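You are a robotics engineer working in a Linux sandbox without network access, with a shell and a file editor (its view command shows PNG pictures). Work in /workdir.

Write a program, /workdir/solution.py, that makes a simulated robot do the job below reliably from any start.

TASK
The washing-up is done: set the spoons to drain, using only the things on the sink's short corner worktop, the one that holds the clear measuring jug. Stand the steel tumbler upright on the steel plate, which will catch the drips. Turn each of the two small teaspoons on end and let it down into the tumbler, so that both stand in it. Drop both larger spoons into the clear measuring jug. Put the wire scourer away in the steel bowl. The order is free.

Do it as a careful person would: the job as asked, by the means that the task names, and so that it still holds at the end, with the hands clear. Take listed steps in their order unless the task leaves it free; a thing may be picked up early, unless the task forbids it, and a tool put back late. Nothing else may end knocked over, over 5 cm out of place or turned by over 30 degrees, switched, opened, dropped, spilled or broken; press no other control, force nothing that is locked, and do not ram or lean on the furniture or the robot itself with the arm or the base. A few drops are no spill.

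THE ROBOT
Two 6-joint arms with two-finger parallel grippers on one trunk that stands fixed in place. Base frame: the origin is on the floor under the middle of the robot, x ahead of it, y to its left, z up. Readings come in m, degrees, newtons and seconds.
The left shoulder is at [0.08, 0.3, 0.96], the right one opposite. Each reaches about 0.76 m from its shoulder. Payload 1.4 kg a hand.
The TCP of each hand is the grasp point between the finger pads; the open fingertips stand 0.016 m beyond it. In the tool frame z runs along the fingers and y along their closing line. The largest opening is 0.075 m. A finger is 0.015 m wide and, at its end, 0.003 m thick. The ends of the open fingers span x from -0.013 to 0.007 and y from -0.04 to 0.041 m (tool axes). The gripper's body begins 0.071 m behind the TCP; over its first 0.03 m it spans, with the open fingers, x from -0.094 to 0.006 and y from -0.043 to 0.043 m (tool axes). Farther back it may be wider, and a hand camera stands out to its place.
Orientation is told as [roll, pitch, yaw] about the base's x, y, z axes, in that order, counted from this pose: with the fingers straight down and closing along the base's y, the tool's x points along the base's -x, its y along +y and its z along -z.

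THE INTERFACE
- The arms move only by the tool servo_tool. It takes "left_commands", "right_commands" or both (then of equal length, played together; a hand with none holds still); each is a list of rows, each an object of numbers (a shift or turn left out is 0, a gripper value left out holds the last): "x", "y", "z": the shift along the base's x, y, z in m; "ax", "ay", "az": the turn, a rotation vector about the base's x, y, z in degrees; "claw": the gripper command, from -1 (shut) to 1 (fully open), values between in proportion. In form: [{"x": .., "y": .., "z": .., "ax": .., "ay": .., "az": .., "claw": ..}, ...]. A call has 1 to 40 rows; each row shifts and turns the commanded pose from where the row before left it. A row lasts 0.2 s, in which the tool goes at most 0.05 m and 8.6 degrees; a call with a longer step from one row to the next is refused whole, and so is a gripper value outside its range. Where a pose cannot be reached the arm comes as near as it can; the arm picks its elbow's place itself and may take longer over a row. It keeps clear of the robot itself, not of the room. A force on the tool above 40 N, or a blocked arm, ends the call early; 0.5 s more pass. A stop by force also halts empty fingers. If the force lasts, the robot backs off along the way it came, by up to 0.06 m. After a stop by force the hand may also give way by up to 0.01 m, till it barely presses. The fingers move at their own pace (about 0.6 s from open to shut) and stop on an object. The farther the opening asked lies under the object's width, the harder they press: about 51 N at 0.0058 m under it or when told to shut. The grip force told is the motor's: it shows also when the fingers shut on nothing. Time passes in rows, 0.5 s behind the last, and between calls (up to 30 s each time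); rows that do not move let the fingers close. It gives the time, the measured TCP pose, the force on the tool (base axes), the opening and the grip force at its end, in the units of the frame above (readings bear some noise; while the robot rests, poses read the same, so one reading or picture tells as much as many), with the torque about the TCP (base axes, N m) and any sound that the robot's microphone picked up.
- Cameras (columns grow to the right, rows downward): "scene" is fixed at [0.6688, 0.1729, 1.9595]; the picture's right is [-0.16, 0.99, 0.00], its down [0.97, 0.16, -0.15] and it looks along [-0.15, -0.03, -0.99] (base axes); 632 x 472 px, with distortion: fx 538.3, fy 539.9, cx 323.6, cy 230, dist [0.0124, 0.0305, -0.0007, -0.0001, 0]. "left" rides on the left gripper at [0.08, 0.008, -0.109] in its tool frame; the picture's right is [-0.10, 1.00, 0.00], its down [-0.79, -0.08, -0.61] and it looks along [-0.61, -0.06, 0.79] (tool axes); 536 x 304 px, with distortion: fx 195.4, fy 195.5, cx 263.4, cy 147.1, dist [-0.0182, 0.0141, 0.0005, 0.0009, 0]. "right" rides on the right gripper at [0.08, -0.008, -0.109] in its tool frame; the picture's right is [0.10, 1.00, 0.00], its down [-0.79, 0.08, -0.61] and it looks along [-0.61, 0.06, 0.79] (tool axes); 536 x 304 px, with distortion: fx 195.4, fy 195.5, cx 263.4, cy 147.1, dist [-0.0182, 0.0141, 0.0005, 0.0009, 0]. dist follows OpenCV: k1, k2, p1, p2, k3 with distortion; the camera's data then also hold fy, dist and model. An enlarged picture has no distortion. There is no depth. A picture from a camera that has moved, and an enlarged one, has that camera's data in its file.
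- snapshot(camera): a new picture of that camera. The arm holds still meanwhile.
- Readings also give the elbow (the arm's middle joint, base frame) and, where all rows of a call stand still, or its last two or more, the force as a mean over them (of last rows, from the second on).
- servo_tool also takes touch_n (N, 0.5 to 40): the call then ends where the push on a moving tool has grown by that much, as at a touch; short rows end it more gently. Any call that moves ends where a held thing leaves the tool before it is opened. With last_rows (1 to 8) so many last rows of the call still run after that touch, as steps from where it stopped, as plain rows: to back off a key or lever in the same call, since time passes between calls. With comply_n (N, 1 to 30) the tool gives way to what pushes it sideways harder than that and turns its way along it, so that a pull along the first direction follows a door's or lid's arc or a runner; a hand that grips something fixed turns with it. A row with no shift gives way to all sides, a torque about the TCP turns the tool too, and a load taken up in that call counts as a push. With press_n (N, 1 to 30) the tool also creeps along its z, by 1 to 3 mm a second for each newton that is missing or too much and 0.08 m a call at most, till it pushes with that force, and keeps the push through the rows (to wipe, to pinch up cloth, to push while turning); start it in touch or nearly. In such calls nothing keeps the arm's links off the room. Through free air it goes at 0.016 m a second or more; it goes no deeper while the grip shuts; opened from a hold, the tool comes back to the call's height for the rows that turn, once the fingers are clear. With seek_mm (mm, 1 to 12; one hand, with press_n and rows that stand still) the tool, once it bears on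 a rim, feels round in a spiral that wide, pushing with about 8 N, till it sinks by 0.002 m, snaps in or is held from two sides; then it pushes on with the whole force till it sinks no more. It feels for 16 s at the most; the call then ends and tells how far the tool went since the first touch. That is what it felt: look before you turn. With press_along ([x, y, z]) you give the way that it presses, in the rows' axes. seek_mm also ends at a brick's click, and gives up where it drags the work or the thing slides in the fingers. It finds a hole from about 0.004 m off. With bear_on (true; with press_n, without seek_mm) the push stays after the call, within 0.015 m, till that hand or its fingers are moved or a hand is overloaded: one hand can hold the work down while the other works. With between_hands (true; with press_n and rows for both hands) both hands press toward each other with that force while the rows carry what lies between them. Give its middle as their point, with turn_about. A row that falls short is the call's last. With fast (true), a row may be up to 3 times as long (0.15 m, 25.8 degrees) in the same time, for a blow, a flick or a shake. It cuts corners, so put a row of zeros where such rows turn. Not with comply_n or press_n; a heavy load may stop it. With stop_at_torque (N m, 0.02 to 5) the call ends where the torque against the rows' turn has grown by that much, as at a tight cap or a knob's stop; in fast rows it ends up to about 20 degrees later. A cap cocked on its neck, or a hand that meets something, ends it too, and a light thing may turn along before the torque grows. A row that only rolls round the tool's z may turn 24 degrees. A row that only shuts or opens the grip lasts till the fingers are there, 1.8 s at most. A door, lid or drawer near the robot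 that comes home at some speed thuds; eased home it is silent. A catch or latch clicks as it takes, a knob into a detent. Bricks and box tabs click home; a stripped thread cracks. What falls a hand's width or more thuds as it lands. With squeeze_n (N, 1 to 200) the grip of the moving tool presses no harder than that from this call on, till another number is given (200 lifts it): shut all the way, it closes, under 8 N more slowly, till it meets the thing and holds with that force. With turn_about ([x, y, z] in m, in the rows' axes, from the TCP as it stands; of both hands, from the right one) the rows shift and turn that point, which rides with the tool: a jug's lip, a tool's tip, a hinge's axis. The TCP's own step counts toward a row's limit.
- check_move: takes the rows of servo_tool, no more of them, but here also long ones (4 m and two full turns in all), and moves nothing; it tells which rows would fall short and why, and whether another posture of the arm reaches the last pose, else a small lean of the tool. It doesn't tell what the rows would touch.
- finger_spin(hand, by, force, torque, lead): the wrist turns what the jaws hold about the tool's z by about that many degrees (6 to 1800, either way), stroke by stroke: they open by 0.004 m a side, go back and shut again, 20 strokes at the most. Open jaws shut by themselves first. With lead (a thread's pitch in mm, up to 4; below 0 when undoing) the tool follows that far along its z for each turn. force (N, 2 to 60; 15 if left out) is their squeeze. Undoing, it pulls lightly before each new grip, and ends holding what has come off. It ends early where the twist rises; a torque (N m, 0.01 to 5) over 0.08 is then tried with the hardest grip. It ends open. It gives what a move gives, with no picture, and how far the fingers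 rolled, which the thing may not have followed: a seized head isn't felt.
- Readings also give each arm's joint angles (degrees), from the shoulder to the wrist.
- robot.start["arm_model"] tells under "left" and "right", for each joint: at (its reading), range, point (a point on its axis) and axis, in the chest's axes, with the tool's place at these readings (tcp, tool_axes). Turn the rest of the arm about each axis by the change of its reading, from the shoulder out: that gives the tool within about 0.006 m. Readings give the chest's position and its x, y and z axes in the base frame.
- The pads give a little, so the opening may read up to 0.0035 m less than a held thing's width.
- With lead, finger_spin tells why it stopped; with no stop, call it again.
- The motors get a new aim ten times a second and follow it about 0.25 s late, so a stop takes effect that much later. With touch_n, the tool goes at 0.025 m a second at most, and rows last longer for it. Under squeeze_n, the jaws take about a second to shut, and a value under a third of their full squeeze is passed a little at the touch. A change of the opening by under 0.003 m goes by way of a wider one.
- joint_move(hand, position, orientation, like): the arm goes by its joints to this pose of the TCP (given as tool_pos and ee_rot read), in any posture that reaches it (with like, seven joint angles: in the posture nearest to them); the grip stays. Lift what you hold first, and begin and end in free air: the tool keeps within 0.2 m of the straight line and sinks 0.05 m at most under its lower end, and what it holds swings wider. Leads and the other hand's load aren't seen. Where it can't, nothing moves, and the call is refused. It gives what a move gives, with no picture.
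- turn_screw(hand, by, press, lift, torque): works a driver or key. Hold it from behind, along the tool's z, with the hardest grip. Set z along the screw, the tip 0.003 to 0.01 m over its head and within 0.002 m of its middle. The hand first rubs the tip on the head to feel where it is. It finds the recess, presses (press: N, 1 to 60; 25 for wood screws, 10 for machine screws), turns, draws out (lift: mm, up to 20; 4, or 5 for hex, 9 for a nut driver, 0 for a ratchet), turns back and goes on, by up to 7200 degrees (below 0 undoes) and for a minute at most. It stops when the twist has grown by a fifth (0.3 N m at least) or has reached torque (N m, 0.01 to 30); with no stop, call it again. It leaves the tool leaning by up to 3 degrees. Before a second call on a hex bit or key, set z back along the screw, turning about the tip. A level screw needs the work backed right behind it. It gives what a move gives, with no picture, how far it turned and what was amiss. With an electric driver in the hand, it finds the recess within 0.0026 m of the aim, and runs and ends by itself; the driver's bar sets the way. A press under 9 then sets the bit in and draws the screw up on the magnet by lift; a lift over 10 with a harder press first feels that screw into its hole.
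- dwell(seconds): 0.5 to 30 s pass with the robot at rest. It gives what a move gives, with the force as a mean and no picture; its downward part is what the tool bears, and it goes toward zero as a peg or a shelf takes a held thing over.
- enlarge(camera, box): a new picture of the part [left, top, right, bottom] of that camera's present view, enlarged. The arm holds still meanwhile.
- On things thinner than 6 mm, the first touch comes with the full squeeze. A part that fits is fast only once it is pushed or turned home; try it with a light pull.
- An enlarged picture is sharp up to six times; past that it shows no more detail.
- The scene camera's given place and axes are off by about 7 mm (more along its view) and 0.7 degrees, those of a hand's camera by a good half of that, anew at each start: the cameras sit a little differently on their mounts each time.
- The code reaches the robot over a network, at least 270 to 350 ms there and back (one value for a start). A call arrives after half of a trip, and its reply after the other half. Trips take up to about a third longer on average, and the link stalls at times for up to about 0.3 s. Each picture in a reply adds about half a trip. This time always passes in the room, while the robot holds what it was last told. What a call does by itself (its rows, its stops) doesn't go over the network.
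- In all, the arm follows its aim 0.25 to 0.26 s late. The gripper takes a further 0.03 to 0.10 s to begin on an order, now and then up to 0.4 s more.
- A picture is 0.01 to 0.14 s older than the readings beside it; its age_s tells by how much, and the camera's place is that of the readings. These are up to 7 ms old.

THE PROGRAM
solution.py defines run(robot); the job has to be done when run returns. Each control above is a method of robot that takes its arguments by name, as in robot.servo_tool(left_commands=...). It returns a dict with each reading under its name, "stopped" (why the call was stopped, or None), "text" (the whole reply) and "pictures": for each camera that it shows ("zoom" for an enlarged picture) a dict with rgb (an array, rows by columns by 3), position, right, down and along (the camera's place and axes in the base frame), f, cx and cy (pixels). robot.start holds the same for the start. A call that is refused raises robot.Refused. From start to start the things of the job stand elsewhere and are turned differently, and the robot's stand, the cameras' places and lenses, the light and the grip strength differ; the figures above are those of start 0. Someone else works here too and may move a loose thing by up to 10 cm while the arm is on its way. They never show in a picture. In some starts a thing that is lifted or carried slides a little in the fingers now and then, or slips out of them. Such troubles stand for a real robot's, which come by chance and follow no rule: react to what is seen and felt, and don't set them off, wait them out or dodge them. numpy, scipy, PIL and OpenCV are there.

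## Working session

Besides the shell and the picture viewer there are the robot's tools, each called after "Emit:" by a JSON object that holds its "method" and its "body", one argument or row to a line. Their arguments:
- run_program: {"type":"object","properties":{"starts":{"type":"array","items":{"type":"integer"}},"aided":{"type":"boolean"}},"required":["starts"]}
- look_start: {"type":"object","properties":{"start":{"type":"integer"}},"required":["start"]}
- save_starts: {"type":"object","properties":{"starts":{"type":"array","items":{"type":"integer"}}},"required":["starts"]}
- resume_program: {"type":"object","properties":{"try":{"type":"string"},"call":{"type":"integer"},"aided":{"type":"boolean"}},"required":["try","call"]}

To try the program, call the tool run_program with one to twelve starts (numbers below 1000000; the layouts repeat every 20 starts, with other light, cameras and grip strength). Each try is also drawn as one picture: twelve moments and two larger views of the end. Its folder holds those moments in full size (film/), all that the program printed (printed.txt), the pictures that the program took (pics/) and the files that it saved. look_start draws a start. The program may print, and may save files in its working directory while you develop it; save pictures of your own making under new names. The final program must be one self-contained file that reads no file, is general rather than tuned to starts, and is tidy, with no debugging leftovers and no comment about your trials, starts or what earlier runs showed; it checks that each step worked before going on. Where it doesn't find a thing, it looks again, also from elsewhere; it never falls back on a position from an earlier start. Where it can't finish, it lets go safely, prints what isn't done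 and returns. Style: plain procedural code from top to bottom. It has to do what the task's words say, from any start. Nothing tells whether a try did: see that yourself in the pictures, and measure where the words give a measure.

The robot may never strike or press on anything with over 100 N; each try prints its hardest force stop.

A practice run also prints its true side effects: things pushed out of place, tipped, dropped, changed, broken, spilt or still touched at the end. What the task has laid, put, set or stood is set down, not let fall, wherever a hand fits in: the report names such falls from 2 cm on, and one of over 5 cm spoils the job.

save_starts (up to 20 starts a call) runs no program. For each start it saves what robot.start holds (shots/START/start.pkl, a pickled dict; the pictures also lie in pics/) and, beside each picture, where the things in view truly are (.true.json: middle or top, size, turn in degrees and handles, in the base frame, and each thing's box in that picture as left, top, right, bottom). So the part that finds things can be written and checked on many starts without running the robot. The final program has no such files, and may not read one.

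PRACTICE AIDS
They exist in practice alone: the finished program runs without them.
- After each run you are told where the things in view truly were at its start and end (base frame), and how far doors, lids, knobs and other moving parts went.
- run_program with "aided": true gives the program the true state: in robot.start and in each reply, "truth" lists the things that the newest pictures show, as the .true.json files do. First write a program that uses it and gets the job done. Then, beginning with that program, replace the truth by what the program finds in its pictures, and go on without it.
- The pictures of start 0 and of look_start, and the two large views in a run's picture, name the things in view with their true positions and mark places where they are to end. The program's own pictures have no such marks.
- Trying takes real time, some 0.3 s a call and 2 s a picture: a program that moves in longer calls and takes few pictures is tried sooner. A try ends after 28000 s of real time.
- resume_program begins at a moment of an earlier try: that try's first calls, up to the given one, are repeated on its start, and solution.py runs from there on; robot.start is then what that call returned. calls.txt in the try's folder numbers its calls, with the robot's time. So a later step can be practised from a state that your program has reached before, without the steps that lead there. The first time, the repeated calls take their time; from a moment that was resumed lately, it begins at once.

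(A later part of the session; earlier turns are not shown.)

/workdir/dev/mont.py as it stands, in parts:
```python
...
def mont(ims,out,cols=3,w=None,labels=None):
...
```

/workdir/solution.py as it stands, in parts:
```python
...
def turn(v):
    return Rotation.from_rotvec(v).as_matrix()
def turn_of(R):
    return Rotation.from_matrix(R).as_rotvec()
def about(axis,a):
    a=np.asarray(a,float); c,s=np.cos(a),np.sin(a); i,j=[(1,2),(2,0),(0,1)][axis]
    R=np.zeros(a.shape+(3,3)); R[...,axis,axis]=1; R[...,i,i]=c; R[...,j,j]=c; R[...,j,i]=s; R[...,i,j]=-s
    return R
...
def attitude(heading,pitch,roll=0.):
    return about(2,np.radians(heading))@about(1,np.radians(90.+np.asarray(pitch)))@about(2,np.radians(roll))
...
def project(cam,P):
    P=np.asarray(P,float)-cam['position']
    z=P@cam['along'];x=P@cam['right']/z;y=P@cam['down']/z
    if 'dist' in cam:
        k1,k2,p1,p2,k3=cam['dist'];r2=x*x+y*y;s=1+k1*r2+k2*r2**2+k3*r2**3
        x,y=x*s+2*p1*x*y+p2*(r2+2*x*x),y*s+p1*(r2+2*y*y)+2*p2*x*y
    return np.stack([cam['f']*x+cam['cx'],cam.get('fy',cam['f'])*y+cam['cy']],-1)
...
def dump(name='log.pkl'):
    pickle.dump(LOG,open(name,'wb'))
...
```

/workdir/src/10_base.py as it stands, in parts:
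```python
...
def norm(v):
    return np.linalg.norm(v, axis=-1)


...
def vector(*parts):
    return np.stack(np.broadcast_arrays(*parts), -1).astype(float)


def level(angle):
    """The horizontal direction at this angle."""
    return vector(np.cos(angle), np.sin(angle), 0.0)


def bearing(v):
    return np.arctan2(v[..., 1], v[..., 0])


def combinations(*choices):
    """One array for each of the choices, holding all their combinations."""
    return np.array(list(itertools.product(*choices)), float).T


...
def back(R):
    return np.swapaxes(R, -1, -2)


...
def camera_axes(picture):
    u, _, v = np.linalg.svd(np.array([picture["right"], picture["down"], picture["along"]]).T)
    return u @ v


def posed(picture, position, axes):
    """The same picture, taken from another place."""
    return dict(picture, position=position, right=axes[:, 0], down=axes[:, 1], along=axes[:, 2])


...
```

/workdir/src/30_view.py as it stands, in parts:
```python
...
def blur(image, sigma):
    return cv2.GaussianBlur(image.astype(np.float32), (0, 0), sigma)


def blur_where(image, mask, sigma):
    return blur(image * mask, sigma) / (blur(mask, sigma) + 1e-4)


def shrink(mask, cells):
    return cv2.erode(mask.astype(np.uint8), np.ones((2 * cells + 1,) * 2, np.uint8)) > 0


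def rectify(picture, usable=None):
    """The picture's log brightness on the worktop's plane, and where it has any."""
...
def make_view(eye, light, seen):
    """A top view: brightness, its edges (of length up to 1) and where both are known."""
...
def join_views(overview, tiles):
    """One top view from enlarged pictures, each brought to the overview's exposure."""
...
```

```bash
cd /workdir; cat dev/t_fit.py dev/t_shape.py dev/e2.py dev/e3.py dev/t_det.py dev/mont.py dev/t_cal.py
```

```text
import sys; sys.path.insert(0,'dev')
from loc import *
import pickle
out=pickle.load(open('dev/cal.pkl','rb'))
def camR(c): 
    U,_,V=np.linalg.svd(np.array([c[k] for k in('right','down','along')]).T);return U@V
def torque(side,q):
    (p2,p3,p4,p5,p6),Rs=chain(side,q)
    com=[(p2+p3)/2,(p3+p4)/2,p5,p5+Rs[5]@[0,0,0.07]];m=[1.4,1.0,0.5,0.7]
    axes=[Rs[0][:,2],Rs[1][:,1],Rs[2][:,1],Rs[3][:,1],-Rs[4][:,0],Rs[5][:,2]];pts=[p2,p2,p3,p4,p5,p5];first=[0,0,1,2,3,3]
    return np.array([sum(axes[i]@np.cross(com[k]-pts[i],[0,0,-9.81*m[k]]) for k in range(first[i],4)) for i in range(6)])
names=['off']*6+['camt']*3+['camr']*3+['mapt']*3+['mapr']*3+['scale']+['comp']*4+['bl']*6
sig=np.r_[[0.06]*6,[0.01]*3,[0.02]*3,[0.015]*3,[0.012]*3,0.01,[0.01]*4,[0.005]*6]
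for f,res in out.items():
  res=[r for r in res if r[0]=='left' and len(r[3][1])>150]
  D=[]
  for k,(side,q,c0,got,st) in enumerate(res):
      p,R=forward(side,q);dq=q-res[k-1][1] if k else 0*q
      D.append((q,R.T@(c0['position']-p),R.T@camR(c0),got[0]['position'],camR(got[0]),torque(side,q),np.sign(dq)))
  for use in (['off','camt','camr','mapt','mapr','scale'],['off','camt','camr','mapt','mapr','scale','comp'],['off','camt','camr','mapt','mapr','scale','comp','bl']):
    idx=np.array([n in use for n in names])
    def resid(y):
        x=np.zeros(len(names));x[idx]=y*sig[idx];E=[]
        for q,ct,cR,pm,Rm,tau,sg in D:
            qq=q+x[:6]+x[23:29]*sg;qq[1:5]+=x[19:23]*tau[1:5]
            p,R=forward('left',qq);pc=p+R@(ct+x[6:9]);Rc=R@turn(x[9:12])@cR
            o=np.array([0.5,0.2,0.82]);W=turn(x[15:18]);pc=o+x[12:15]+(1+x[18])*W@(pc-o);Rc=W@Rc
            E.append(np.r_[(pc-pm)/0.001,turn_of(Rc@Rm.T)/0.004])
        return np.r_[np.ravel(E),y]
    s=least_squares(resid,np.zeros(idx.sum()));x=np.zeros(len(names));x[idx]=s.x*sig[idx]
    E=s.fun[:6*len(D)].reshape(-1,6)
    print(f[5:16],use[-1],'rms mm',np.round(E[:,:3].std(0),2),'deg',np.round(np.degrees(E[:,3:].std(0)*.004),2))
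    print('   off',np.round(np.degrees(x[:6]),1),'camt',np.round(x[6:9]*1e3,1),'camr',np.round(np.degrees(x[9:12]),1),'mapt',np.round(x[12:15]*1e3,1),np.round(np.degrees(x[15:18]),1),round(x[18],3),'comp',np.round(np.degrees(x[19:23]),2),'bl',np.round(np.degrees(x[23:]),2))
import sys; sys.path.insert(0,'dev')
from loc import *
from mont import mont
import pickle,glob
L=pickle.load(open('runs/006_start40/log.pkl','rb'))
M,OK=build_map([r['pictures']['zoom'] for t,r in L if t=='tile'])
def camR(c): 
    U,_,V=np.linalg.svd(np.array([c[k] for k in('right','down','along')]).T);return U@V
D=[]
for t,r in L:
    if t!='cal' or 'left' not in r['pictures']:continue
    side='left';cam0=r['pictures'][side];q=joints_from(side,r['state'][side+'_joint angles']);p,R=forward(side,q);ax=about(2,q[0])@[0,1,0]
    for sag in (3,6,0):
        got,info=localize(moved(cam0,turn(ax*np.radians(sag)),np.array([0,0,-0.002*sag]),p),side,M,OK)
        if got: break
    print(np.round(np.degrees(q)),info)
    if got: D.append((q,R.T@(cam0['position']-p),R.T@camR(cam0),got[0]['position'],camR(got[0])))
sig=np.r_[np.radians([1,1,1.5,5,1,4]),[0.008]*3,[0.007]*3,[0.025]*3,[0.012]*3,0.01,0.01]
def model(x,q):
    qq=q+x[:6];qq[3]+=x[19]*np.sin(q[1:4].sum())
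    p,R=forward('left',qq);p=p+R@x[6:9];R=R@turn(x[9:12]);o=np.array([0.5,0.2,0.82]);W=turn(x[15:18]);return o+x[12:15]+(1+x[18])*W@(p-o),W@R
def resid(y):
    E=[]
    for q,ct,cR,pm,Rm in D:
        p,R=model(y*sig,q);E.append(np.r_[(p+R@ct-pm)/0.001,turn_of(R@cR@Rm.T)/0.004])
    return np.r_[np.ravel(E),y]
s=least_squares(resid,np.zeros(20));x=s.x*sig;print(x,np.std(s.fun))
ims=[]
for t,r in L:
    if t=='shape':
        c=r['pictures']['zoom'];q=joints_from('left',r['state']['left_joint angles']);p,R=model(x,q)
        side=abs(q[5])>1
        a,b=np.meshgrid(np.arange(-0.13,0.13,0.0005),np.arange(-0.30,0.04,0.0005),indexing='ij')
        G=p+np.dstack([a if side else 0*a-0.03,0*a if side else a,b])@R.T
        o,ok=sample(c,c['rgb'],G);o=np.uint8(255*(o[...,::-1]/255.)**0.6).copy()
        for k in range(-12,13,2):
            i=int((k/100+0.13)/0.0005);o[i,::4]=(0,0,255) if k==0 else (0,255,0);cv2.putText(o,str(k),(2,i),0,0.4,(0,255,255),1)
        for k in range(-28,4,2):
            j=int((k/100+0.30)/0.0005);o[::4,j]=(0,0,255) if k==0 else (0,255,0);cv2.putText(o,str(k),(j-12,12),0,0.4,(0,255,255),1)
        ims.append(o)
mont(ims[:4],'view/a.png',2,680)
mont([r['pictures']['zoom']['rgb'][...,::-1] for t,r in L if t in('tips','side')],'view/b.png',2,536)
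print([r['state']['left_gripper_width'] for t,r in L if t=='tips'])
def run(robot):
    init(robot)
    park_both()
    tiles()
    rng=np.random.default_rng(1)
    s='left'
    poses=[(-30,0.3,0.98,80,0),(-10,0.33,0.98,80,60),(0,0.38,0.97,85,0),(-20,0.4,0.98,80,-70),(-40,0.42,0.98,75,0),(-30,0.42,0.98,75,90),(-15,0.36,0.99,60,0),(-10,0.45,1.0,60,-40),(-25,0.52,1.06,55,0),(-15,0.58,1.06,50,-90),(-25,0.6,1.06,45,90),(-10,0.66,1.08,30,-90),(-20,0.68,1.08,20,90),(-20,0.7,1.08,10,-100),(-20,0.5,1.08,30,-90),(-20,0.42,1.0,65,0),(-20,0.35,0.97,85,-30),(-35,0.3,0.97,85,30)]
    for i,(az,r,z,th,roll) in enumerate(poses):
        jmove(s,pol(s,az,r,z),attitude(az,th,roll),tag='p%d'%i)
        snap(s,'cal')
    for i,(az,r,z,tilt,roll) in enumerate([(-25,0.38,0.98,25,90),(-25,0.38,0.98,-25,-90),(-25,0.36,0.97,-15,0)]):
        R=turn(np.radians(tilt)*np.array([np.cos(np.radians(az)),np.sin(np.radians(az)),0]))@attitude(az,80,roll)
        jmove(s,pol(s,az,r,z),R,tag='t%d'%i)
        snap(s,'cal')
    jmove('left',pol('left',-68,0.22,1.03),attitude(-68,75),tag='park')
    s='right'
    for i,(az,r,z,th,roll) in enumerate([(25,0.35,0.99,80,0),(35,0.42,0.98,75,0),(35,0.42,0.98,75,-60),(30,0.45,0.99,70,40),(30,0.55,1.02,55,0),(25,0.62,1.05,40,90)]):
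        jmove(s,pol(s,az,r,z),attitude(az,th,roll),tag='r%d'%i)
        snap(s,'cal')
    dump()
def run(robot):
    global print
    f=open('out.txt','w');pr=print;print=lambda *a:pr(*a,file=f,flush=True)
    init(robot)
    park_both()
    tiles()
    s='left'
    for i,(az,r,z,th,roll) in enumerate([(-30,0.3,0.98,80,0),(0,0.38,0.97,85,0),(-20,0.4,0.98,80,-70),(-30,0.42,0.98,75,90),(-10,0.45,1.0,60,-40),(-15,0.58,1.06,50,-90),(-10,0.66,1.08,30,-90)]):
        jmove(s,pol(s,az,r,z),attitude(az,th,roll),tag='p%d'%i)
        snap(s,'cal')
    for roll,claw in ((-90,1),(0,1),(0,-0.2),(0,-1),(90,1)):
        p=pol(s,0,0.72,1.08);R=attitude(0,-5,roll)
        jmove(s,p,R,claw=claw,tag='g')
        lmove(s,p,R,claw=claw,tag='g')
        zoom_at(p-[0.11,0,0],105,'shape')
        if roll==0: zoom('left',[180,80,350,177],'tips')
        else: snap(s,'cal')
    jmove(s,pol(s,-20,0.42,1.0),attitude(-20,50),claw=1)
    jmove(s,pol(s,-22,0.36,0.93),attitude(-22,40),claw=1)
    snap(s,'cal')
    jmove('left',pol('left',-20,0.3,1.03),attitude(-20,75),tag='park')
    s='right'
    jmove(s,pol(s,25,0.35,0.99),attitude(25,80));snap(s,'cal')
    jmove(s,pol(s,35,0.42,0.98),attitude(35,75,-60));snap(s,'cal')
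    jmove(s,pol(s,45,0.36,0.94),attitude(70,35));snap(s,'cal')
    zoom(s,[268,0,536,152],'side')
    dump()
import sys,pickle,glob,json,time; sys.path.insert(0,'dev')
for f in ('10_base','30_view'): exec(open(f'src/{f}.py').read())
from mont import mont
np.set_printoptions(precision=3,suppress=True,linewidth=160)
def test(name,view,truth,draw=None):
    t0=time.time();b=find_bounds(view)
    th=find_things(view,b)
    s=f"{name} w{b['wall'][0]+.6*b['wall'][1]:.3f} f{b['front'][0]:.3f} s{b['sink'][0]+.6*b['sink'][1]:.3f} "
    off=None
    for t in th:
        c=[u for u in truth if 'centre' in u and u['name'].split()[-1]==t['kind']]
        u=min(c,key=lambda u:norm(np.array(u['centre'][:2])-t['at'][:2])) if c else None
        if u is None: s+=f"| {t['kind'][:3]} {t['score']:.2f} ? ";continue
        p=np.array(u['centre'][:2])-(0.0155*level(u['yaw']*DEG)[:2] if t['kind']=='jug' else 0)
        e=(t['at'][:2]-p)*1000
        if t['kind'] in('bowl','jug'): s+='b%.1f '%brightness(view,t)
        s+=f"| {t['kind'][:3]} {t['score']:.2f} {e[0]:.0f},{e[1]:.0f}"+(f",{(t['yaw']/DEG-u['yaw']+180)%360-180:.0f}d " if t['kind'] in('jug','spoon','teaspoon') else ' ')
    print(s,'%.1fs'%(time.time()-t0))
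    return th,b
if __name__=='__main__':
  for f in sorted(glob.glob('runs/00[56]_*/log.pkl')):
    L=pickle.load(open(f,'rb'));r=[r for t,r in L if t=='scene'][0]
    view=join_views(r['pictures']['scene'],[r['pictures']['zoom'] for t,r in L if t=='tile'])
    test(f[9:16],view,r['truth'])
  for s in (2,3,5,9,14,16,17):
    d=pickle.load(open(f'shots/{s}/start.pkl','rb'))
    test(s,join_views(d['pictures']['scene'],[]),json.load(open(f'shots/{s}/pics/000_scene.true.json'))['things'])
import sys,cv2,numpy as np
def mont(ims,out,cols=3,w=None,labels=None):
    ims=[cv2.imread(i) if isinstance(i,str) else i for i in ims]
    ims=[np.dstack([i]*3) if i.ndim==2 else i for i in ims]
    w=w or max(i.shape[1] for i in ims)
    ims=[cv2.resize(i,(w,int(i.shape[0]*w/i.shape[1])),interpolation=cv2.INTER_AREA) for i in ims]
    h=max(i.shape[0] for i in ims)
    rows=(len(ims)+cols-1)//cols
    M=np.zeros((rows*h,cols*w,3),np.uint8)
    for k,i in enumerate(ims):
        i=i.copy()
        if labels: cv2.putText(i,str(labels[k]),(4,16),0,0.5,(0,255,255),1)
        M[k//cols*h:k//cols*h+i.shape[0],k%cols*w:k%cols*w+w]=i
    cv2.imwrite(out,M)
if __name__=='__main__':
    import os
    mont(sys.argv[4:],sys.argv[1],int(sys.argv[2]),int(sys.argv[3]),[os.path.basename(f) for f in sys.argv[4:]])
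import sys; sys.path.insert(0,'dev')
from loc import *
import pickle,glob,time
out={}
for f in sorted(glob.glob('runs/005_*/log.pkl')):
    L=pickle.load(open(f,'rb'))
    M,OK=build_map([r['pictures']['zoom'] for t,r in L if t=='tile'])
    res=[]
    for t,r in L:
        if t!='cal':continue
        side=list(r['pictures'])[0];cam0=r['pictures'][side];q=joints_from(side,r['state'][side+'_joint angles']);p,R=forward(side,q)
        ax=about(2,q[0])@[0,1,0];t0=time.time()
        for sag in (4,7,1):
            got,info=localize(moved(cam0,turn(ax*np.radians(sag)),np.array([0,0,-0.002*sag]),p),side,M,OK)
            if got: break
        if got:
            cam=got[0];dR=np.array([cam[k] for k in('right','down','along')]).T@np.linalg.inv(np.array([cam0[k] for k in('right','down','along')]).T)
            p1=cam['position']+dR@(p-cam0['position']);Z=about(2,-q[0])
            res.append((side,q,cam0,got,r['state']))
            if 'start20' in f or 'start27' in f: print(side[0],np.round(np.degrees(q)),sag,info[0],info[-1],np.round((p1-p)*1000,1),np.round(np.degrees(Z@turn_of(dR)),1))
        else: print(side[0],np.round(np.degrees(q)),'FAIL',info)
    out[f]=res;print(f,len(res),time.time()-t0)
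pickle.dump(out,open('dev/cal.pkl','wb'))
```

View /workdir/start0/pics/000_scene.png

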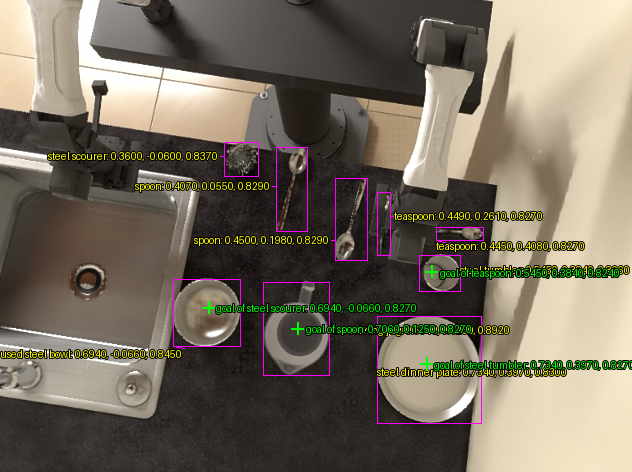

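```bash
cd /workdir; ls runs/006_start40 runs/006_start40/* | head -60; ls shots/0 shots/0/pics; cat shots/0/pics/*scene*.true.json | head -c 3500
```

```text
runs/006_start40/calls.txt
runs/006_start40/film.png
runs/006_start40/log.pkl
runs/006_start40/out.txt
runs/006_start40/printed.txt
runs/006_start40/solution.py

runs/006_start40:
calls.txt
film
film.png
log.pkl
out.txt
pics
printed.txt
solution.py

runs/006_start40/film:
00_0s.png
01_7s.png
02_13s.png
03_18s.png
04_24s.png
05_30s.png
06_42s.png
07_48s.png
08_54s.png
09_60s.png
10_73s.png
11_74s.png

runs/006_start40/pics:
000_left.json
000_left.png
000_right.json
000_right.png
000_scene.json
000_scene.png
005_scene.json
005_scene.png
006_zoom.json
006_zoom.png
007_zoom.json
007_zoom.png
008_zoom.json
008_zoom.png
009_zoom.json
009_zoom.png
010_zoom.json
010_zoom.png
011_zoom.json
011_zoom.png
014_left.json
014_left.png
016_left.json
016_left.png
019_left.json
019_left.png
022_left.json
022_left.png
shots/0:
pics
start.pkl

shots/0/pics:
000_left.json
000_left.png
000_left.true.json
000_right.json
000_right.png
000_right.true.json
000_scene.json
000_scene.png
000_scene.true.json
{"time_s": 0.0, "things": [{"name": "steel tumbler", "centre": [0.545, 0.384, 0.866], "size": [0.069, 0.069, 0.092], "yaw": -83.0, "tilt": 0, "foot_top_z": [0.82, 0.912], "box": [419, 255, 460, 291]}, {"name": "steel dinner plate", "centre": [0.734, 0.397, 0.83], "size": [0.208, 0.208, 0.02], "yaw": -172.0, "tilt": 0, "foot_top_z": [0.82, 0.84], "box": [377, 316, 481, 423]}, {"name": "teaspoon", "centre": [0.445, 0.408, 0.827], "size": [0.14, 0.029, 0.014], "yaw": 94.0, "tilt": 0, "foot_top_z": [0.82, 0.834], "handles": [[0.447, 0.389, 0.827]], "box": [436, 227, 483, 240]}, {"name": "tumbler", "top": [0.545, 0.384, 0.824], "size": [0.038,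 0.038], "yaw": -83.0}, {"name": "teaspoon", "centre": [0.449, 0.261, 0.827], "size": [0.14, 0.029, 0.014], "yaw": -177.0, "tilt": 0, "foot_top_z": [0.82, 0.834], "handles": [[0.468, 0.262, 0.827]], "box": [377, 192, 390, 255]}, {"name": "spoon", "centre": [0.45, 0.198, 0.829], "size": [0.189, 0.039, 0.018], "yaw": -8.0, "tilt": 0, "foot_top_z": [0.82, 0.838], "handles": [[0.424, 0.201, 0.828]], "box": [335, 178, 367, 260]}, {"name": "measuring jug", "centre": [0.691, 0.126, 0.892], "size": [0.173, 0.12, 0.145], "yaw": 176.0, "tilt": 0, "foot_top_z": [0.82, 0.965], "handles": [[0.611, 0.131, 0.9]], "box": [263, 282, 329, 375]}, {"name": "spoon", "centre": [0.407, 0.055, 0.829], "size": [0.189, 0.039, 0.018], "yaw": 173.0, "tilt": 0, "foot_top_z": [0.82, 0.838], "handles": [[0.433, 0.052, 0.828]], "box": [276, 147, 307, 231]}, {"name": "steel scourer", "centre": [0.36, -0.06, 0.837], "size": [0.074, 0.074, 0.035], "yaw": -156.0, "tilt": 0, "foot_top_z": [0.82, 0.855], "box": [224, 142, 258, 176]}, {"name": "used steel bowl", "centre": [0.694, -0.066, 0.845], "size": [0.132, 0.132, 0.051], "yaw": 65.0, "tilt": 0, "foot_top_z": [0.82, 0.871], "box": [173, 279, 240, 346]}, {"name": "sink unit cupboard door", "centre": [0.374, 0.218, 0.47], "handles": [[0.325, -0.004, 0.666]], "moves": "turns", "axis": [0.0, 0.0, -1.0], "pivot": [0.365, 0.478, 0.469], "now": 0.0, "shut_open": [0.0, 94.0]}]}
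```

```bash
cd /workdir; python3 - <<'E'
import json,numpy as np
for s in range(20):
    th=json.load(open(f'shots/{s}/pics/000_scene.true.json'))['things']
    o=f'{s:2d} '
    for key,ab in (('steel tumbler','T'),('plate','P'),('jug','J'),('bowl','B'),('scourer','C'),('=spoon','S'),('=teaspoon','t')):
        for t in th:
            if 'centre' in t and ((key[0]=='=' and t['name']==key[1:]) or (key[0]!='=' and t['name'].endswith(key))):
                c=t['centre'];o+=f"{ab}({c[0]*100:.0f},{c[1]*100:.0f}"+(f",{t['yaw']:.0f}" if ab in 'JSt' else '')+') '
    print(o)
E
```

```text
 0 T(55,38) P(73,40) J(69,13,176) B(69,-7) C(36,-6) S(45,20,-8) S(41,6,173) t(44,41,94) t(45,26,-177) 
 1 T(46,50) P(74,42) J(63,17,-175) B(57,0) C(39,-1) S(41,26,-2) S(39,15,171) t(34,46,130) t(39,36,-8) 
 2 T(43,39) P(65,35) J(79,10,86) B(59,-1) C(37,-3) S(48,18,0) S(46,2,-99) t(42,31,-2) t(45,24,7) 
 3 T(42,55) P(78,50) J(77,19,67) B(59,4) C(42,3) S(44,27,179) S(39,18,158) t(47,39,166) t(45,33,0) 
 4 T(45,45) P(78,36) J(75,14,6) B(70,-6) C(36,-6) S(49,21,171) S(47,8,161) t(55,38,-96) t(41,31,-158) 
 5 T(42,48) P(61,41) J(75,20,12) B(66,-2) C(50,-5) S(47,18,-164) S(37,9,3) t(33,42,72) t(37,29,-5) 
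 6 T(51,46) P(78,39) J(70,14,0) B(71,-6) C(36,-12) S(48,18,0) S(43,7,5) t(40,41,86) t(49,30,61) 
 7 T(35,47) P(63,42) J(80,19,16) B(63,0) C(40,-1) S(43,23,0) S(35,12,36) t(35,37,-4) t(40,28,0) 
 8 T(36,42) P(80,39) J(70,14,0) B(71,-0) C(39,-9) S(48,18,0) S(40,7,169) t(50,35,47) t(45,23,0) 
 9 T(54,43) P(77,44) J(75,21,177) B(70,1) C(43,-3) S(53,23,0) S(48,15,-12) t(50,36,0) t(53,30,-165) 
10 T(38,42) P(72,39) J(77,14,-94) B(65,-8) C(37,-8) S(45,15,-7) S(42,4,-178) t(50,31,179) t(45,23,0) 
11 T(51,46) P(74,41) J(70,19,5) B(70,0) C(48,-4) S(46,20,159) S(40,8,-179) t(45,36,0) t(47,30,11) 
12 T(49,42) P(68,42) J(77,18,-160) B(59,12) C(43,-4) S(43,23,0) S(38,9,138) t(42,34,-172) t(40,28,0) 
13 T(48,55) P(66,54) J(78,28,-34) B(57,15) C(42,4) S(50,30,170) S(36,16,165) t(32,56,-163) t(38,38,-13) 
14 T(40,51) P(79,43) J(69,16,2) B(62,-1) C(45,5) S(43,23,0) S(41,16,-178) t(36,38,-157) t(38,30,5) 
15 T(40,54) P(73,48) J(58,25,-171) B(55,7) C(34,3) S(38,28,0) S(32,16,12) t(26,48,-61) t(35,33,0) 
16 T(47,45) P(67,38) J(71,11,-147) B(69,-8) C(52,-4) S(47,16,-13) S(43,6,-3) t(39,35,-85) t(45,23,0) 
17 T(50,39) P(78,38) J(77,12,-178) B(63,-6) C(49,-5) S(48,18,0) S(42,10,-169) t(40,42,-118) t(47,25,-177) 
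18 T(49,43) P(72,39) J(80,12,-111) B(62,-5) C(44,-9) S(48,18,0) S(42,0,1) t(46,31,-159) t(45,23,0) 
19 T(50,51) P(74,37) J(70,19,0) B(72,2) C(51,5) S(48,23,0) S(49,15,175) t(48,40,166) t(44,29,6) 
```

```bash
cd /workdir; python3 - <<'E'
import sys;sys.path.insert(0,'dev')
import pickle,cv2,numpy as np
from mont import mont
L=pickle.load(open('runs/006_start40/log.pkl','rb'))
ims=[r['pictures']['zoom']['rgb'][...,::-1] for t,r in L if t=='tips']
c=[r for t,r in L if t=='cal']
ims+=[list(r['pictures'].values())[0]['rgb'][...,::-1] for r in (c[1],c[6],c[7])]
mont(ims,'view/a.png',2,536)
for t,r in L:
    if t=='tips': z=r['pictures']['zoom'];print({k:v for k,v in z.items() if k!='rgb'},r['state']['left_gripper_width'])
E
head -c 3000 runs/006_start40/out.txt
```

```text
{'position': array([0.6766, 0.3105, 0.9757]), 'right': array([-0.0055,  0.9957,  0.0926]), 'down': array([-0.6613, -0.0732,  0.7465]), 'along': array([ 0.7501, -0.0571,  0.6589]), 'f': 613.1, 'cx': 263.1, 'cy': 211.9, 'age_s': 0.028} 0.0749
{'position': array([0.6768, 0.3102, 0.9762]), 'right': array([-0.0056,  0.9957,  0.0926]), 'down': array([-0.6623, -0.0731,  0.7456]), 'along': array([ 0.7492, -0.0571,  0.6599]), 'f': 613.1, 'cx': 263.1, 'cy': 211.9, 'age_s': 0.028} 0.0293
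{'position': array([0.6767, 0.3104, 0.9775]), 'right': array([-0.0052,  0.9957,  0.0927]), 'down': array([-0.66  , -0.073 ,  0.7478]), 'along': array([ 0.7513, -0.0573,  0.6575]), 'f': 613.1, 'cx': 263.1, 'cy': 211.9, 'age_s': 0.04} 0.0
up err [-1.4 -0.4 -6.6] dq [-0.1  0.7  0.6 -0.3  0.   0. ] q [-0. 25. 81. 74.  1.  0.] F [-3.6, -0.9, -2.9] w 0.0749 0.1 None t 1.5
park err [ 1.5 -0.  -1.3] dq [ 0.3  0.4 -0.   0.   0.3 -0.5] q [-68. -14. 105.  74.   0.  -0.] F [2.0, -2.4, 3.1] w 0.0749 0.0 None t 4.9
park err [ 4.6  0.5 -0.9] dq [ 0.8  0.2  0.2 -0.9 -0.3  0.4] q [-29. -14. 105.  74.  -0.   0.] F [4.7, -0.3, 2.9] w 0.0752 0.1 None t 7.3
p0 err [-3.8  1.1 -0.4] dq [-0.1 -0.6  0.8  0.1 -0.2  0.7] q [-30.   6.  98.  67.  -0.   1.] F [-0.8, 0.3, -0.1] w 0.0749 0.1 None t 12.7
p1 err [ 0.5 -0.4  0.8] dq [-0.  -0.3  0.1 -0.2 -0.2  0.3] q [-0. 30. 68. 77. -0.  0.] F [-10.7, 0.0, -4.0] w 0.0749 0.1 None t 15.4
p2 err [ 1.3  0.4 -2.7] dq [ 0.1  1.2 -1.2  0.9  0.1  0.1] q [-14.  24.  76.  71.  -1. -64.] F [6.8, -1.1, 3.2] w 0.0749 0.1 None t 18.1
p3 err [ 0.4 -0.  -4.3] dq [ 0.3  0.6 -0.1  0.  -0.4 -0.3] q [-36.  20.  83.  62.   1.  83.] F [7.8, -4.2, 2.8] w 0.0749 0.0 None t 23.9
p4 err [-3.2 -0.7 -2. ] dq [-0.2 -0.2  0.5  0.2  0.1  0.3] q [ -6.  19.  81.  50.  -2. -36.] F [0.8, 0.5, -0.5] w 0.0749 0.0 None t 29.4
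p5 err [-2.   3.8  0.1] dq [ 0.3 -1.2  1.9 -0.9  0.2  0.3] q [ -9.  39.  47.  54.  -3. -86.] F [-11.8, 2.3, -5.9] w 0.0749 0.0 None t 32.1
p6 err [-3.4  0.4  5. ] dq [ 0.  -1.2  1.   0.   0.   0.3] q [ -5.  44.  47.  29.  -4. -87.] F [-15.3, 1.3, -5.4] w 0.0749 0.1 None t 34.1
g err [-0.9 -0.2 12.4] dq [ 0.1 -0.6 -1.   0.8 -0.5  0.2] q [  5.  54.  60. -30.  -5. -90.] F [6.6, -0.2, 2.5] w 0.0749 0.0 None t 36.4
g err [-0.8 -0.4 10.1] dq [ 0.1 -0.6 -0.8  0.8 -0.4  0.2] q [  5.  54.  60. -30.  -5. -90.] F [1.1, 0.1, 1.6] w 0.0749 0.1 None t 37.4
g err [  1.3   2.7 -17.6] dq [ 0.3  1.1  0.8 -0.5 -0.5 -0.3] q [  0.  52.  59. -24.  -0.  -0.] F [6.3, 0.2, -1.8] w 0.0749 0.0 None t 41.7
g err [  1.4   2.9 -17.8] dq [ 0.3  1.1  0.8 -0.5 -0.4 -0.2] q [  0.  52.  59. -24.  -0.  -0.] F [1.4, -0.3, -1.6] w 0.0749 0.1 None t 42.7
g err [  1.5   2.7 -17.3] dq [ 0.3  1.1  0.7 -0.5 -0.4 -0.2] q [  0.  52.  58. -24.  -0.  -0.] F [0.7, 0.6, -2.2] w 0.0293 0.1 None t 45.5
g err [  1.4   2.6 -17.2] dq [ 0.3  1.1  0.7 -0.5 -0.4 -0.2] q [  0.  52.  58. -24.  -0.  -0.] F [1.2, 1.3, -1.8] w 0.0293 0.0 None t 46.5
g err [  1.6   2.5 -16. ] dq [ 0.3  1.   0.4  0.1 -0.4 -0.2] q [  0.  52.  58. -24.  -0.  -0.] F [2.9, -0.3, -1.3] w 0.0 39.9 None t 48.6
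g err [  1.6   2.4 -15.8] dq [ 0.3  1.   0.4  0.1 -0.4 -0.2] q [  0.  52.  58. -24.  -0.  -0.] F [3.4, 0.7, -2.6] w 0.0 39.4 None t 49.6
g err [-1.5  2.5  8. ] dq [ 0.2 -0.9  0.   0.6 -0.3 -0.3] q [ -4.  54.  61. -30.   4.  90.] F [-5.4, 0.5, 1.1] w 0.0748 0.1 None t 53.9
g err [-1.5  2.4  8.1] dq [ 0.2 -0.9  0.   0.6 -0.3 -0.4] q [ -4.  54.  61. -30.   4.  90.] F [-3.1, 1.4, 0.8] w 0.0748 0.0 None t 55.0
 err [ 3.5 -0.1 -1.3] dq [ 0.   0.9 -0.8  0.1  0.3  0.2] q [-20.   7.  99.  34.   0.   0.] F [7.7, -1.9, 2.1] w 0.0748 0.1 None t 59.5
 err [ 1.9  2.4 -0.9] dq [ 0.6  0.7 -0.7  0.7 -0.4  0.2] q [-21. -10. 137.   3.  -0.   0.] F [5.1, -3.2, 0.3] w 0.0748 0.0
```

View /workdir/view/a.png

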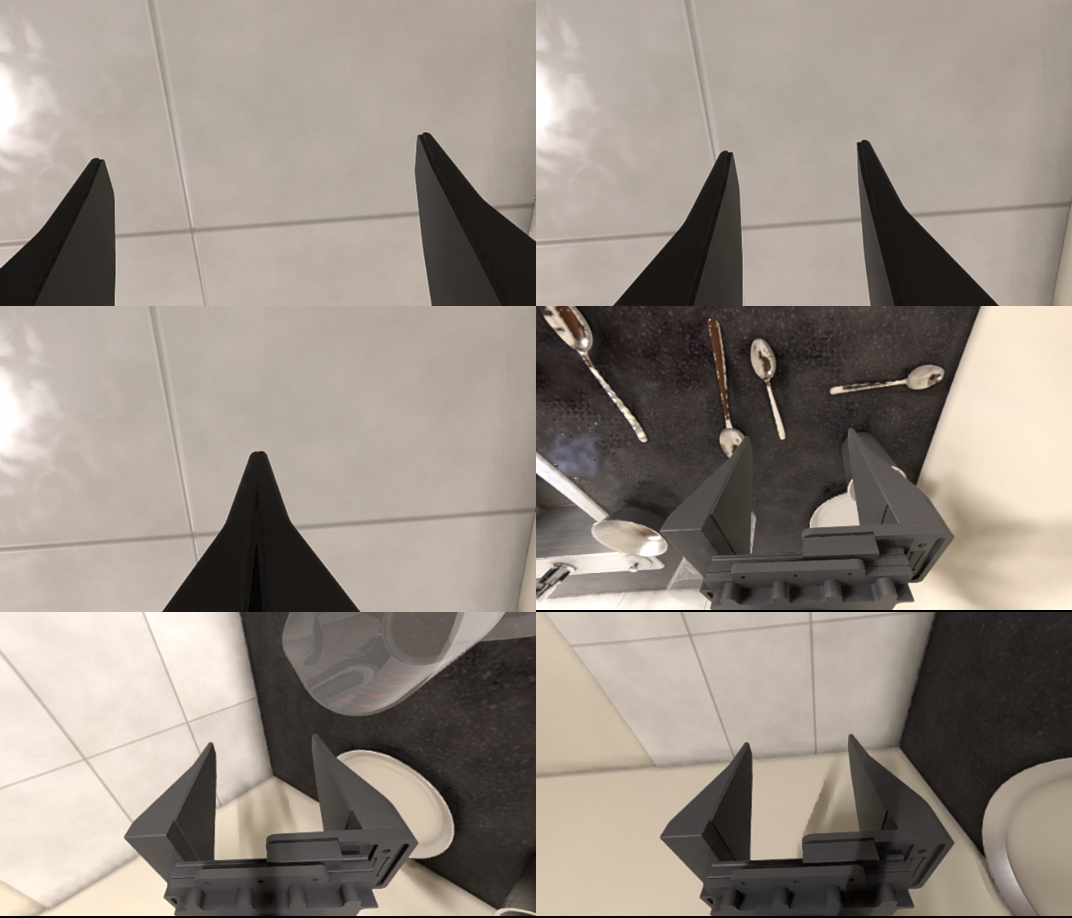

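```bash
cd /workdir; cat > src/20_arm.py <<'E'
# ---------------------------------------------------------------- the arms

SHOULDERS = {"left": np.array([0.06, 0.3, 0.96]), "right": np.array([0.06, -0.3, 0.96])}
UPPER_ARM, FOREARM, WRIST, HAND = np.array([[0, 0, 0.264], [-0.06, 0, 0.245], [0, 0, 0.0739], [0.044, 0, 0.1664]])
JOINT_RANGES = np.array([[-85, -80, 24, -80, -78, -108], [85, 112, 168, 80, 78, 108]]) * DEG
WIDEST = 0.075
# How far the true arm may differ from its readings: the joints' zeros, the wrist's sag, the tool's shift and
# turn, and the shift, turn and scale of the top view about its middle.
ERROR_SIZES = np.r_[np.array([1, 1, 1.5, 5, 1, 4, 0.6]) * DEG, [0.008] * 3, [0.007] * 3, [0.025] * 3, [0.012] * 3, 0.01]
MIDDLE = np.array([0.5, 0.2, TOP])


def links(side, q):
    """The elbow, the wrist and the tool's pose for joint angles."""
    swing = about(2, q[..., 0])
    upper, fore, wrist = (swing @ about(1, q[..., 1:end].sum(-1)) for end in (2, 3, 4))
    hand = wrist @ about(0, -q[..., 4]) @ about(2, q[..., 5])
    elbow = SHOULDERS[side] + swing @ [0.02, 0, 0] + upper @ UPPER_ARM
    knuckle = elbow + fore @ FOREARM
    return elbow, knuckle, (knuckle + wrist @ WRIST + hand @ HAND, hand)


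def solve_joints(side, pose):
    """Joint angles for a pose; out of reach they come with the elbow stretched beyond its range."""
    position, R = pose
    wrist = position - R @ HAND - SHOULDERS[side]
    swing = bearing(wrist)
    local = about(2, -swing) @ R
    pitch = np.arctan2(local[..., 0, 2], local[..., 2, 2]) % (2 * np.pi)
    out, up = norm(wrist[..., :2]) - 0.02 - WRIST[2] * np.sin(pitch), wrist[..., 2] - WRIST[2] * np.cos(pitch)
    a, b = norm(UPPER_ARM), norm(FOREARM)
    bend = np.arccos(np.clip((out ** 2 + up ** 2 - a ** 2 - b ** 2) / (2 * a * b), -1, 1))
    lean = np.arctan2(out, up) - np.arctan2(b * np.sin(bend), a + b * np.cos(bend))
    elbow = bend + np.arctan2(-FOREARM[0], FOREARM[2])
    return vector(swing, lean, elbow, pitch - lean - elbow, np.arcsin(np.clip(local[..., 1, 2], -1, 1)),
                  np.arctan2(local[..., 1, 0], local[..., 1, 1]))


def spare_range(q):
    """The angle by which the joint nearest to its limit is short of it."""
    return np.minimum(q - JOINT_RANGES[0], JOINT_RANGES[1] - q).min(-1)


def joint_errors(errors, q):
    return errors[:6] + errors[6] * np.sin(q[..., 1:4].sum(-1, keepdims=True)) * np.eye(6)[3]


def pose_at(arm, q):
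    """Where the tool is in the top view's frame when the joints read q."""
    errors = arm["errors"]
    position, R = links(arm["side"], q + joint_errors(errors, q))[2]
    tilt = turn(errors[16:19])
    position = MIDDLE + errors[13:16] + (1 + errors[19]) * (position + R @ errors[7:10] - MIDDLE) @ tilt.T
    return position, tilt @ R @ turn(errors[10:13])


def joints_for(arm, pose):
    """The inverse of pose_at."""
    errors = arm["errors"]
    tilt = turn(errors[16:19])
    R = tilt.T @ pose[1] @ turn(errors[10:13]).T
    position = MIDDLE + (pose[0] - MIDDLE - errors[13:16]) @ tilt / (1 + errors[19]) - R @ errors[7:10]
    q = solve_joints(arm["side"], (position, R))
    return q - joint_errors(errors, q)


def tool_pose(arm):
    return pose_at(arm, arm["joints"])


def read_arm(arm, reply):
    side = arm["side"]
    a, sign = np.array(reply[side + "_joint angles"]) * DEG, 1 if side == "left" else -1
    arm["joints"] = np.array([-sign * a[0], a[1], a[3], a[4], sign * (a[5] - np.pi / 2), -sign * a[6]])
    arm["read pose"] = (np.array(reply[side + "_tool_pos"]),
                        Rotation.from_euler("xyz", reply[side + "_ee_rot"], degrees=True).as_matrix() @ about(1, np.pi))
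    arm["opening"] = reply[side + "_gripper_width"]


def make_arm(robot, side):
    arm = {"robot": robot, "side": side, "errors": np.zeros(len(ERROR_SIZES)), "sightings": []}
    read_arm(arm, robot.start)
    arm["aim"] = arm["joints"]
    picture, (position, R) = robot.start["pictures"][side], arm["read pose"]
    arm["mount"] = (R.T @ (picture["position"] - position), R.T @ camera_axes(picture))
    return arm


def around_shoulder(arm, heading, distance, height, pitch, roll=0.0):
    """A pose that points away from the shoulder; its angles are given in degrees."""
    position = SHOULDERS[arm["side"]] + distance * level(heading * DEG)
    return np.r_[position[:2], height], attitude(heading * DEG, pitch * DEG, roll * DEG)


# ---------------------------------------------------------------- moving

FAST, STEADY, SLOW = 0.04, 0.024, 0.008  # the longest step of a row


def servo(arm, rows, **options):
    """Plays rows. A call that is cut short raises RuntimeError."""
    for first in range(0, len(rows), 40):
        reply = arm["robot"].servo_tool(**{arm["side"] + "_commands": rows[first:first + 40]}, **options)
        read_arm(arm, reply)
        if reply["stopped"]:
            arm["aim"] = arm["joints"]
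            raise RuntimeError(f"the {arm['side']} arm stopped: {reply['stopped']}")


def steps_of(arm, path):
    """The shifts and turns of the tool from each point of a path of joint angles to the next."""
    positions, R = links(arm["side"], path)[2]
    return np.diff(positions, axis=0), turn_of(R[1:] @ back(R[:-1]))


def follow(arm, path, step):
    """Moves the aim along a path of joint angles, starting and ending softly."""
    path = np.vstack([arm["aim"], path])
    shifts, turns = steps_of(arm, path)
    done = np.r_[0, np.cumsum(np.maximum(norm(shifts) / step, norm(turns) / min(7.5 * DEG, step / 0.2)) + 1e-6)]
    time = np.linspace(0, 1, int(1.3 * done[-1]) + 2)
    share = 0.5 * time + 0.5 * time ** 2 * (3 - 2 * time)
    shifts, turns = steps_of(arm, vector(*(np.interp(share * done[-1], done, angles) for angles in path.T)))
    arm["aim"] = path[-1]
    servo(arm, [dict(zip(("x", "y", "z", "ax", "ay", "az"), row)) for row in np.c_[shifts, turns / DEG].tolist()])


def set_opening(arm, opening, **options):
    servo(arm, [{"claw": float(2 * opening / WIDEST - 1)}, {}, {}], **options)


def through(*stations, count=24):
    """A path of joint angles with straight stretches between the stations."""
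    return np.vstack([np.linspace(a, b, count) for a, b in zip(stations, stations[1:])])


def straight(start, end, count=12):
    """Poses on the straight line between two poses, or between each pair of many."""
    share = np.linspace(0, 1, count).reshape((-1,) + (1,) * start[0].ndim)
    turns = share * turn_of(end[1] @ back(start[1]))
    return (start[0] + share * (end[0] - start[0]),
            turn(turns.reshape(-1, 3)).reshape(turns.shape + (3,)) @ start[1])
E
cat > src/40_sight.py <<'E'
# ---------------------------------------------------------------- looking

def look_down(robot, points):
    """A sharp top view of the area round these points, from enlarged pictures of the scene camera."""
    overview = robot.snapshot(camera="scene")["pictures"]["scene"]
    size, box = np.array(overview["rgb"].shape[1::-1]), np.array([240, 180])
    where = np.clip(project(overview, points.reshape(-1, 3)), 0, size)
    low, high = where.min(0), where.max(0)
    counts = np.maximum(np.ceil((high - low - 10) / (box - 10)), 1).astype(int)
    corners = [np.linspace(low[k], high[k] - box[k], counts[k]) if counts[k] > 1 else [(low[k] + high[k] - box[k]) / 2]
               for k in (0, 1)]
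    tiles = []
    for corner in np.clip(combinations(*corners).T, 0, size - box).astype(int):
        if np.all((where >= corner) & (where <= corner + box), 1).mean() > 0.01:
            tiles.append(robot.enlarge(camera="scene", box=np.r_[corner, corner + box].tolist())["pictures"]["zoom"])
    return join_views(overview, tiles)


def speckle(light, seen):
    """The worktop's fine pattern at an even strength, and where it shows."""
    seen = shrink(seen & (np.abs(blur(light, 1.5) - blur(light, 5)) < 0.2) & (light < np.log(160)), 3)
    pattern = (blur(light, 1) - blur_where(light, seen, 4)) * seen
    return np.clip(pattern / np.sqrt(blur_where(pattern ** 2, seen, 8) + 1e-5), -2.5, 2.5), seen


def past_fingers(arm, picture):
    """The part of a hand camera's picture that the gripper does not hide."""
    usable = np.ones(picture["rgb"].shape[:2], np.uint8)
    camera = posed(picture, *arm["mount"])
    half = arm["opening"] / 2
    parts = [combinations((-0.1, 0.012), (-0.06, 0.06), (-0.075, -0.06)).T]
    for side in (-1, 1):
        parts.append(np.array([[0.011, half - 0.003, 0.02], [0.011, half + 0.007, 0.02], [-0.06, half - 0.003, -0.015],
                               [0.011, half + 0.04, -0.055], [-0.1, half + 0.03, -0.05], [0.011, half - 0.003, -0.06],
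                               [-0.1, half - 0.003, -0.04]]) * [1, side, 1])
    for part in parts:
        cv2.fillConvexPoly(usable, cv2.convexHull(project(camera, part).astype(np.int32)), 0)
    return usable


def match_patches(pattern, picture, usable, search, half):
    """Points where patches of the worktop seem to be in a picture, and where they are in the pattern."""
    patches, seen = speckle(*rectify(picture, usable))
    rays = GRID - picture["position"]
    sharp = norm(rays) ** 2 / -rays[..., 2] / picture["f"] < 0.0035
    cover = cv2.blur((seen & sharp & (pattern != 0)).astype(np.float32), (2 * half + 1,) * 2)
    wide, pairs = half + search, []
    for i, j in 12 * np.argwhere(cover[wide:-wide - 1:12, wide:-wide - 1:12] > 0.55) + wide:
        fit = cv2.matchTemplate(pattern[i - wide:i + wide + 1, j - wide:j + wide + 1],
                                patches[i - half:i + half + 1, j - half:j + half + 1], cv2.TM_CCORR) / (2 * half + 1) ** 2
        _, best, _, (b, a) = cv2.minMaxLoc(fit)
        if best > 0.15 and 0 < min(a, b) and max(a, b) < 2 * search:
            before, after = np.array([fit[a - 1, b], fit[a, b - 1]]), np.array([fit[a + 1, b], fit[a, b + 1]])
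            shift = np.array([a, b]) - search + 0.5 * (before - after) / (before + after - 2 * best - 1e-9)
            pairs.append([GRID[i, j], GRID[i, j] + np.r_[shift * CELL, 0]])
    return np.swapaxes(np.reshape(pairs, (-1, 2, 3)), 0, 1)


def locate_camera(pattern, picture, usable):
    """The picture with its camera's place corrected by the worktop's speckle, or None."""
    def shifted(x):
        return posed(picture, picture["position"] + x[:3], turn(x[3:]) @ camera_axes(picture))

    def misfit(x):
        return np.r_[(project(shifted(x), true[kept]) - pixels[kept]).ravel(), x * [5, 5, 5, 1.25, 1.25, 1.25]]

    change = np.zeros(6)
    for search, half in ((30, 18), (8, 16), (3, 14)):
        seeming, true = match_patches(pattern, shifted(change), usable, search, half)
        if len(true) < 20:
            return None
        kept, pixels = np.ones(len(true), bool), project(shifted(change), seeming)
        if search > 10:
            kept = cv2.estimateAffine2D(seeming[:, :2] / CELL, true[:, :2] / CELL, ransacReprojThreshold=3)[1].ravel() > 0
        change = least_squares(misfit, change, loss="cauchy", x_scale=[0.01] * 3 + [0.05] * 3).x
        agreeing = np.sum(norm(project(shifted(change), true) - pixels) < 1.5)
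        if agreeing < max(12, 0.3 * len(true)):
            return None
    return shifted(change) if agreeing >= 60 else None


def fit_errors(arm):
    """Fits the arm's errors to the poses in which its camera was located, most closely to the last one."""
    joints, positions, axes = (np.array(part) for part in zip(*arm["sightings"]))
    weights = np.r_[np.ones(len(joints) - 1), 4][:, None]

    def misfit(x):
        position, R = pose_at(dict(arm, errors=x * ERROR_SIZES), joints)
        turned = turn_of(R @ arm["mount"][1] @ back(axes))
        return np.r_[(weights * np.c_[(position + R @ arm["mount"][0] - positions) / 0.001, turned / 0.004]).ravel(), x]

    arm["errors"] = least_squares(misfit, arm["errors"] / ERROR_SIZES, loss="soft_l1", f_scale=3).x * ERROR_SIZES


def look_from_hand(arm, pattern):
    """A top view from the hand's camera, which also refines the arm's errors. None if it can't be located."""
    picture = arm["robot"].snapshot(camera=arm["side"])["pictures"][arm["side"]]
    usable = past_fingers(arm, picture)
    for sag in [0] if arm["sightings"] else [4, 7, 1, -2, 10]:
        position, R = pose_at(arm, arm["joints"] + sag * DEG * np.eye(6)[3])
        located = locate_camera(pattern, posed(picture, position + R @ arm["mount"][0], R @ arm["mount"][1]), usable)
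        if located:
            arm["sightings"].append((arm["joints"], located["position"], camera_axes(located)))
            fit_errors(arm)
            return make_view(located["position"], *rectify(located, usable))
    return None


def measure_mount(arm):
    """Corrects the camera's place on the gripper by the open fingertips, seen against the light wall."""
    side, sides = arm["side"], np.array([-1, 1])
    tips = vector(0.006, sides * (arm["opening"] / 2 + 0.0015), 0.0155)
    middle = project(posed(arm["robot"].start["pictures"][side], *arm["mount"]), tips).mean(0)
    box = np.r_[middle - [88, 50], middle + [88, 50]].astype(int).tolist()
    picture = arm["robot"].enlarge(camera=side, box=box)["pictures"]["zoom"]
    light = blur(picture["rgb"].mean(2), 0.7)
    _, parts = cv2.connectedComponents((light < 0.55 * np.median(light)).astype(np.uint8))
    pixels = []
    for half in np.array_split(np.arange(light.shape[1]), 2):
        rows, columns = np.nonzero(parts == np.argmax(np.r_[0, np.bincount(parts[-1, half])[1:]]))
        pixels.append([columns[rows <= rows.min() + 2].mean(), rows.min()])
    position, axes = arm["mount"]
    fit = least_squares(lambda x: (project(posed(picture, position + x, axes), tips) - pixels).ravel(), np.zeros(3))
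    if norm(fit.x) > 0.02 or np.abs(fit.fun).max() > 3:
        return False
    arm["mount"] = (position + fit.x, axes)
    return True
E
cat > dev/build.py <<'E'
import sys,glob
parts=[open(f).read().strip('\n') for f in sorted(glob.glob('/workdir/src/*.py'))]
for f in sys.argv[1:]: parts.append(open(f'/workdir/dev/{f}.py').read())
open('/workdir/solution.py','w').write('\n\n\n'.join(parts)+'\n')
E
cat > dev/wrap.py <<'E'
import pickle,traceback,time as _time
np.set_printoptions(precision=4,suppress=True,linewidth=170)
LOG=[]
OUT=[None]
def say(*a):
    print(*a,file=OUT[0],flush=True)
class Proxy:
    def __init__(s,robot):
        s.robot=robot;s.start=robot.start;s.Refused=robot.Refused;s.last=robot.start;s.n=0;s.truth=robot.start.get('truth')
    def __getattr__(s,name):
        def call(**kw):
            r=getattr(s.robot,name)(**kw);s.n+=1
            if 'clock' in r: s.last=r
            if r.get('truth'): s.truth=r['truth']
            if r.get('stopped'): say('STOP',s.n,r['stopped'],'|',r['text'][:300])
            elif name=='servo_tool' and ('ound' in r['text'] or 'thud' in r['text']): say('TEXT',s.n,[l for l in r['text'].split('\n') if 'ound' in l or 'thud' in l])
            LOG.append((name,kw,r))
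            return r
        return call
def wrapped(body):
    def go(robot):
        OUT[0]=open('out.txt','w');P=Proxy(robot);LOG.append(('start',{},robot.start))
        try: body(P)
        except Exception: say(traceback.format_exc());print(traceback.format_exc()[-600:])
        pickle.dump(LOG,open('log.pkl','wb'))
    return go
def mm(v): return np.round(np.asarray(v)*1000,1)
def dg(v): return np.round(np.asarray(v)/DEG,2)
E
cat > dev/e4.py <<'E'
WORK=vector(np.arange(0.24,0.92,0.02)[:,None],np.arange(-0.18,0.64,0.02),TOP)
def jgo(arm,pose,step=FAST): follow(arm,through(arm['aim'],joints_for(arm,pose)),step)
def body(robot):
    L,Rr=make_arm(robot,'left'),make_arm(robot,'right')
    p,R=tool_pose(L);jgo(L,(p+0.07*UP,R))
    jgo(L,around_shoulder(L,-68,0.22,1.03,75));jgo(Rr,around_shoulder(Rr,-30,0.22,1.03,75))
    view=look_down(robot,WORK);pattern=speckle(view['light'],view['seen'])[0]
    jgo(L,around_shoulder(L,-10,0.5,1.12,0))
    m0=L['mount'][0];say('mount',measure_mount(L),mm(L['mount'][0]-m0))
    for c in [(-10,.66,1.08,30,-90),(-25,.6,1.06,45,90),(-10,.45,1.0,60,-40),(-30,.42,.98,75,90),(0,.38,.97,85,0),(-30,.3,.98,80,0)]:
        jgo(L,around_shoulder(L,*c));before=tool_pose(L)[0];t=_time.time()
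        v=look_from_hand(L,pattern);say(c,v is not None,mm(tool_pose(L)[0]-before),'%.1f'%(_time.time()-t))
    say('errors',dg(L['errors'][:7]),mm(L['errors'][7:10]),dg(L['errors'][10:13]),mm(L['errors'][13:16]))
    for c in [(-20,.42,.97,80,0),(-10,.68,1.05,20,0)]:
        jgo(L,around_shoulder(L,*c));say('pose',c,dg(L['joints']),dg(L['joints']-L['aim']))
        for j in range(6):
            q0=L['aim'].copy();j0=L['joints'].copy();o=[]
            for d in (1.5,3,2.5,2,1.5,1,0.5,0,-1.5,-1,-0.5,0):
                follow(L,[q0+d*DEG*np.eye(6)[j]],STEADY);o.append((L['joints']-L['aim'])[j])
            say(j,dg(o),'others',dg(L['joints']-j0))
run=wrapped(body)
E
python3 dev/build.py wrap e4; python3 -c "import ast;ast.parse(open('solution.py').read())"
```

```text
(no output)
```

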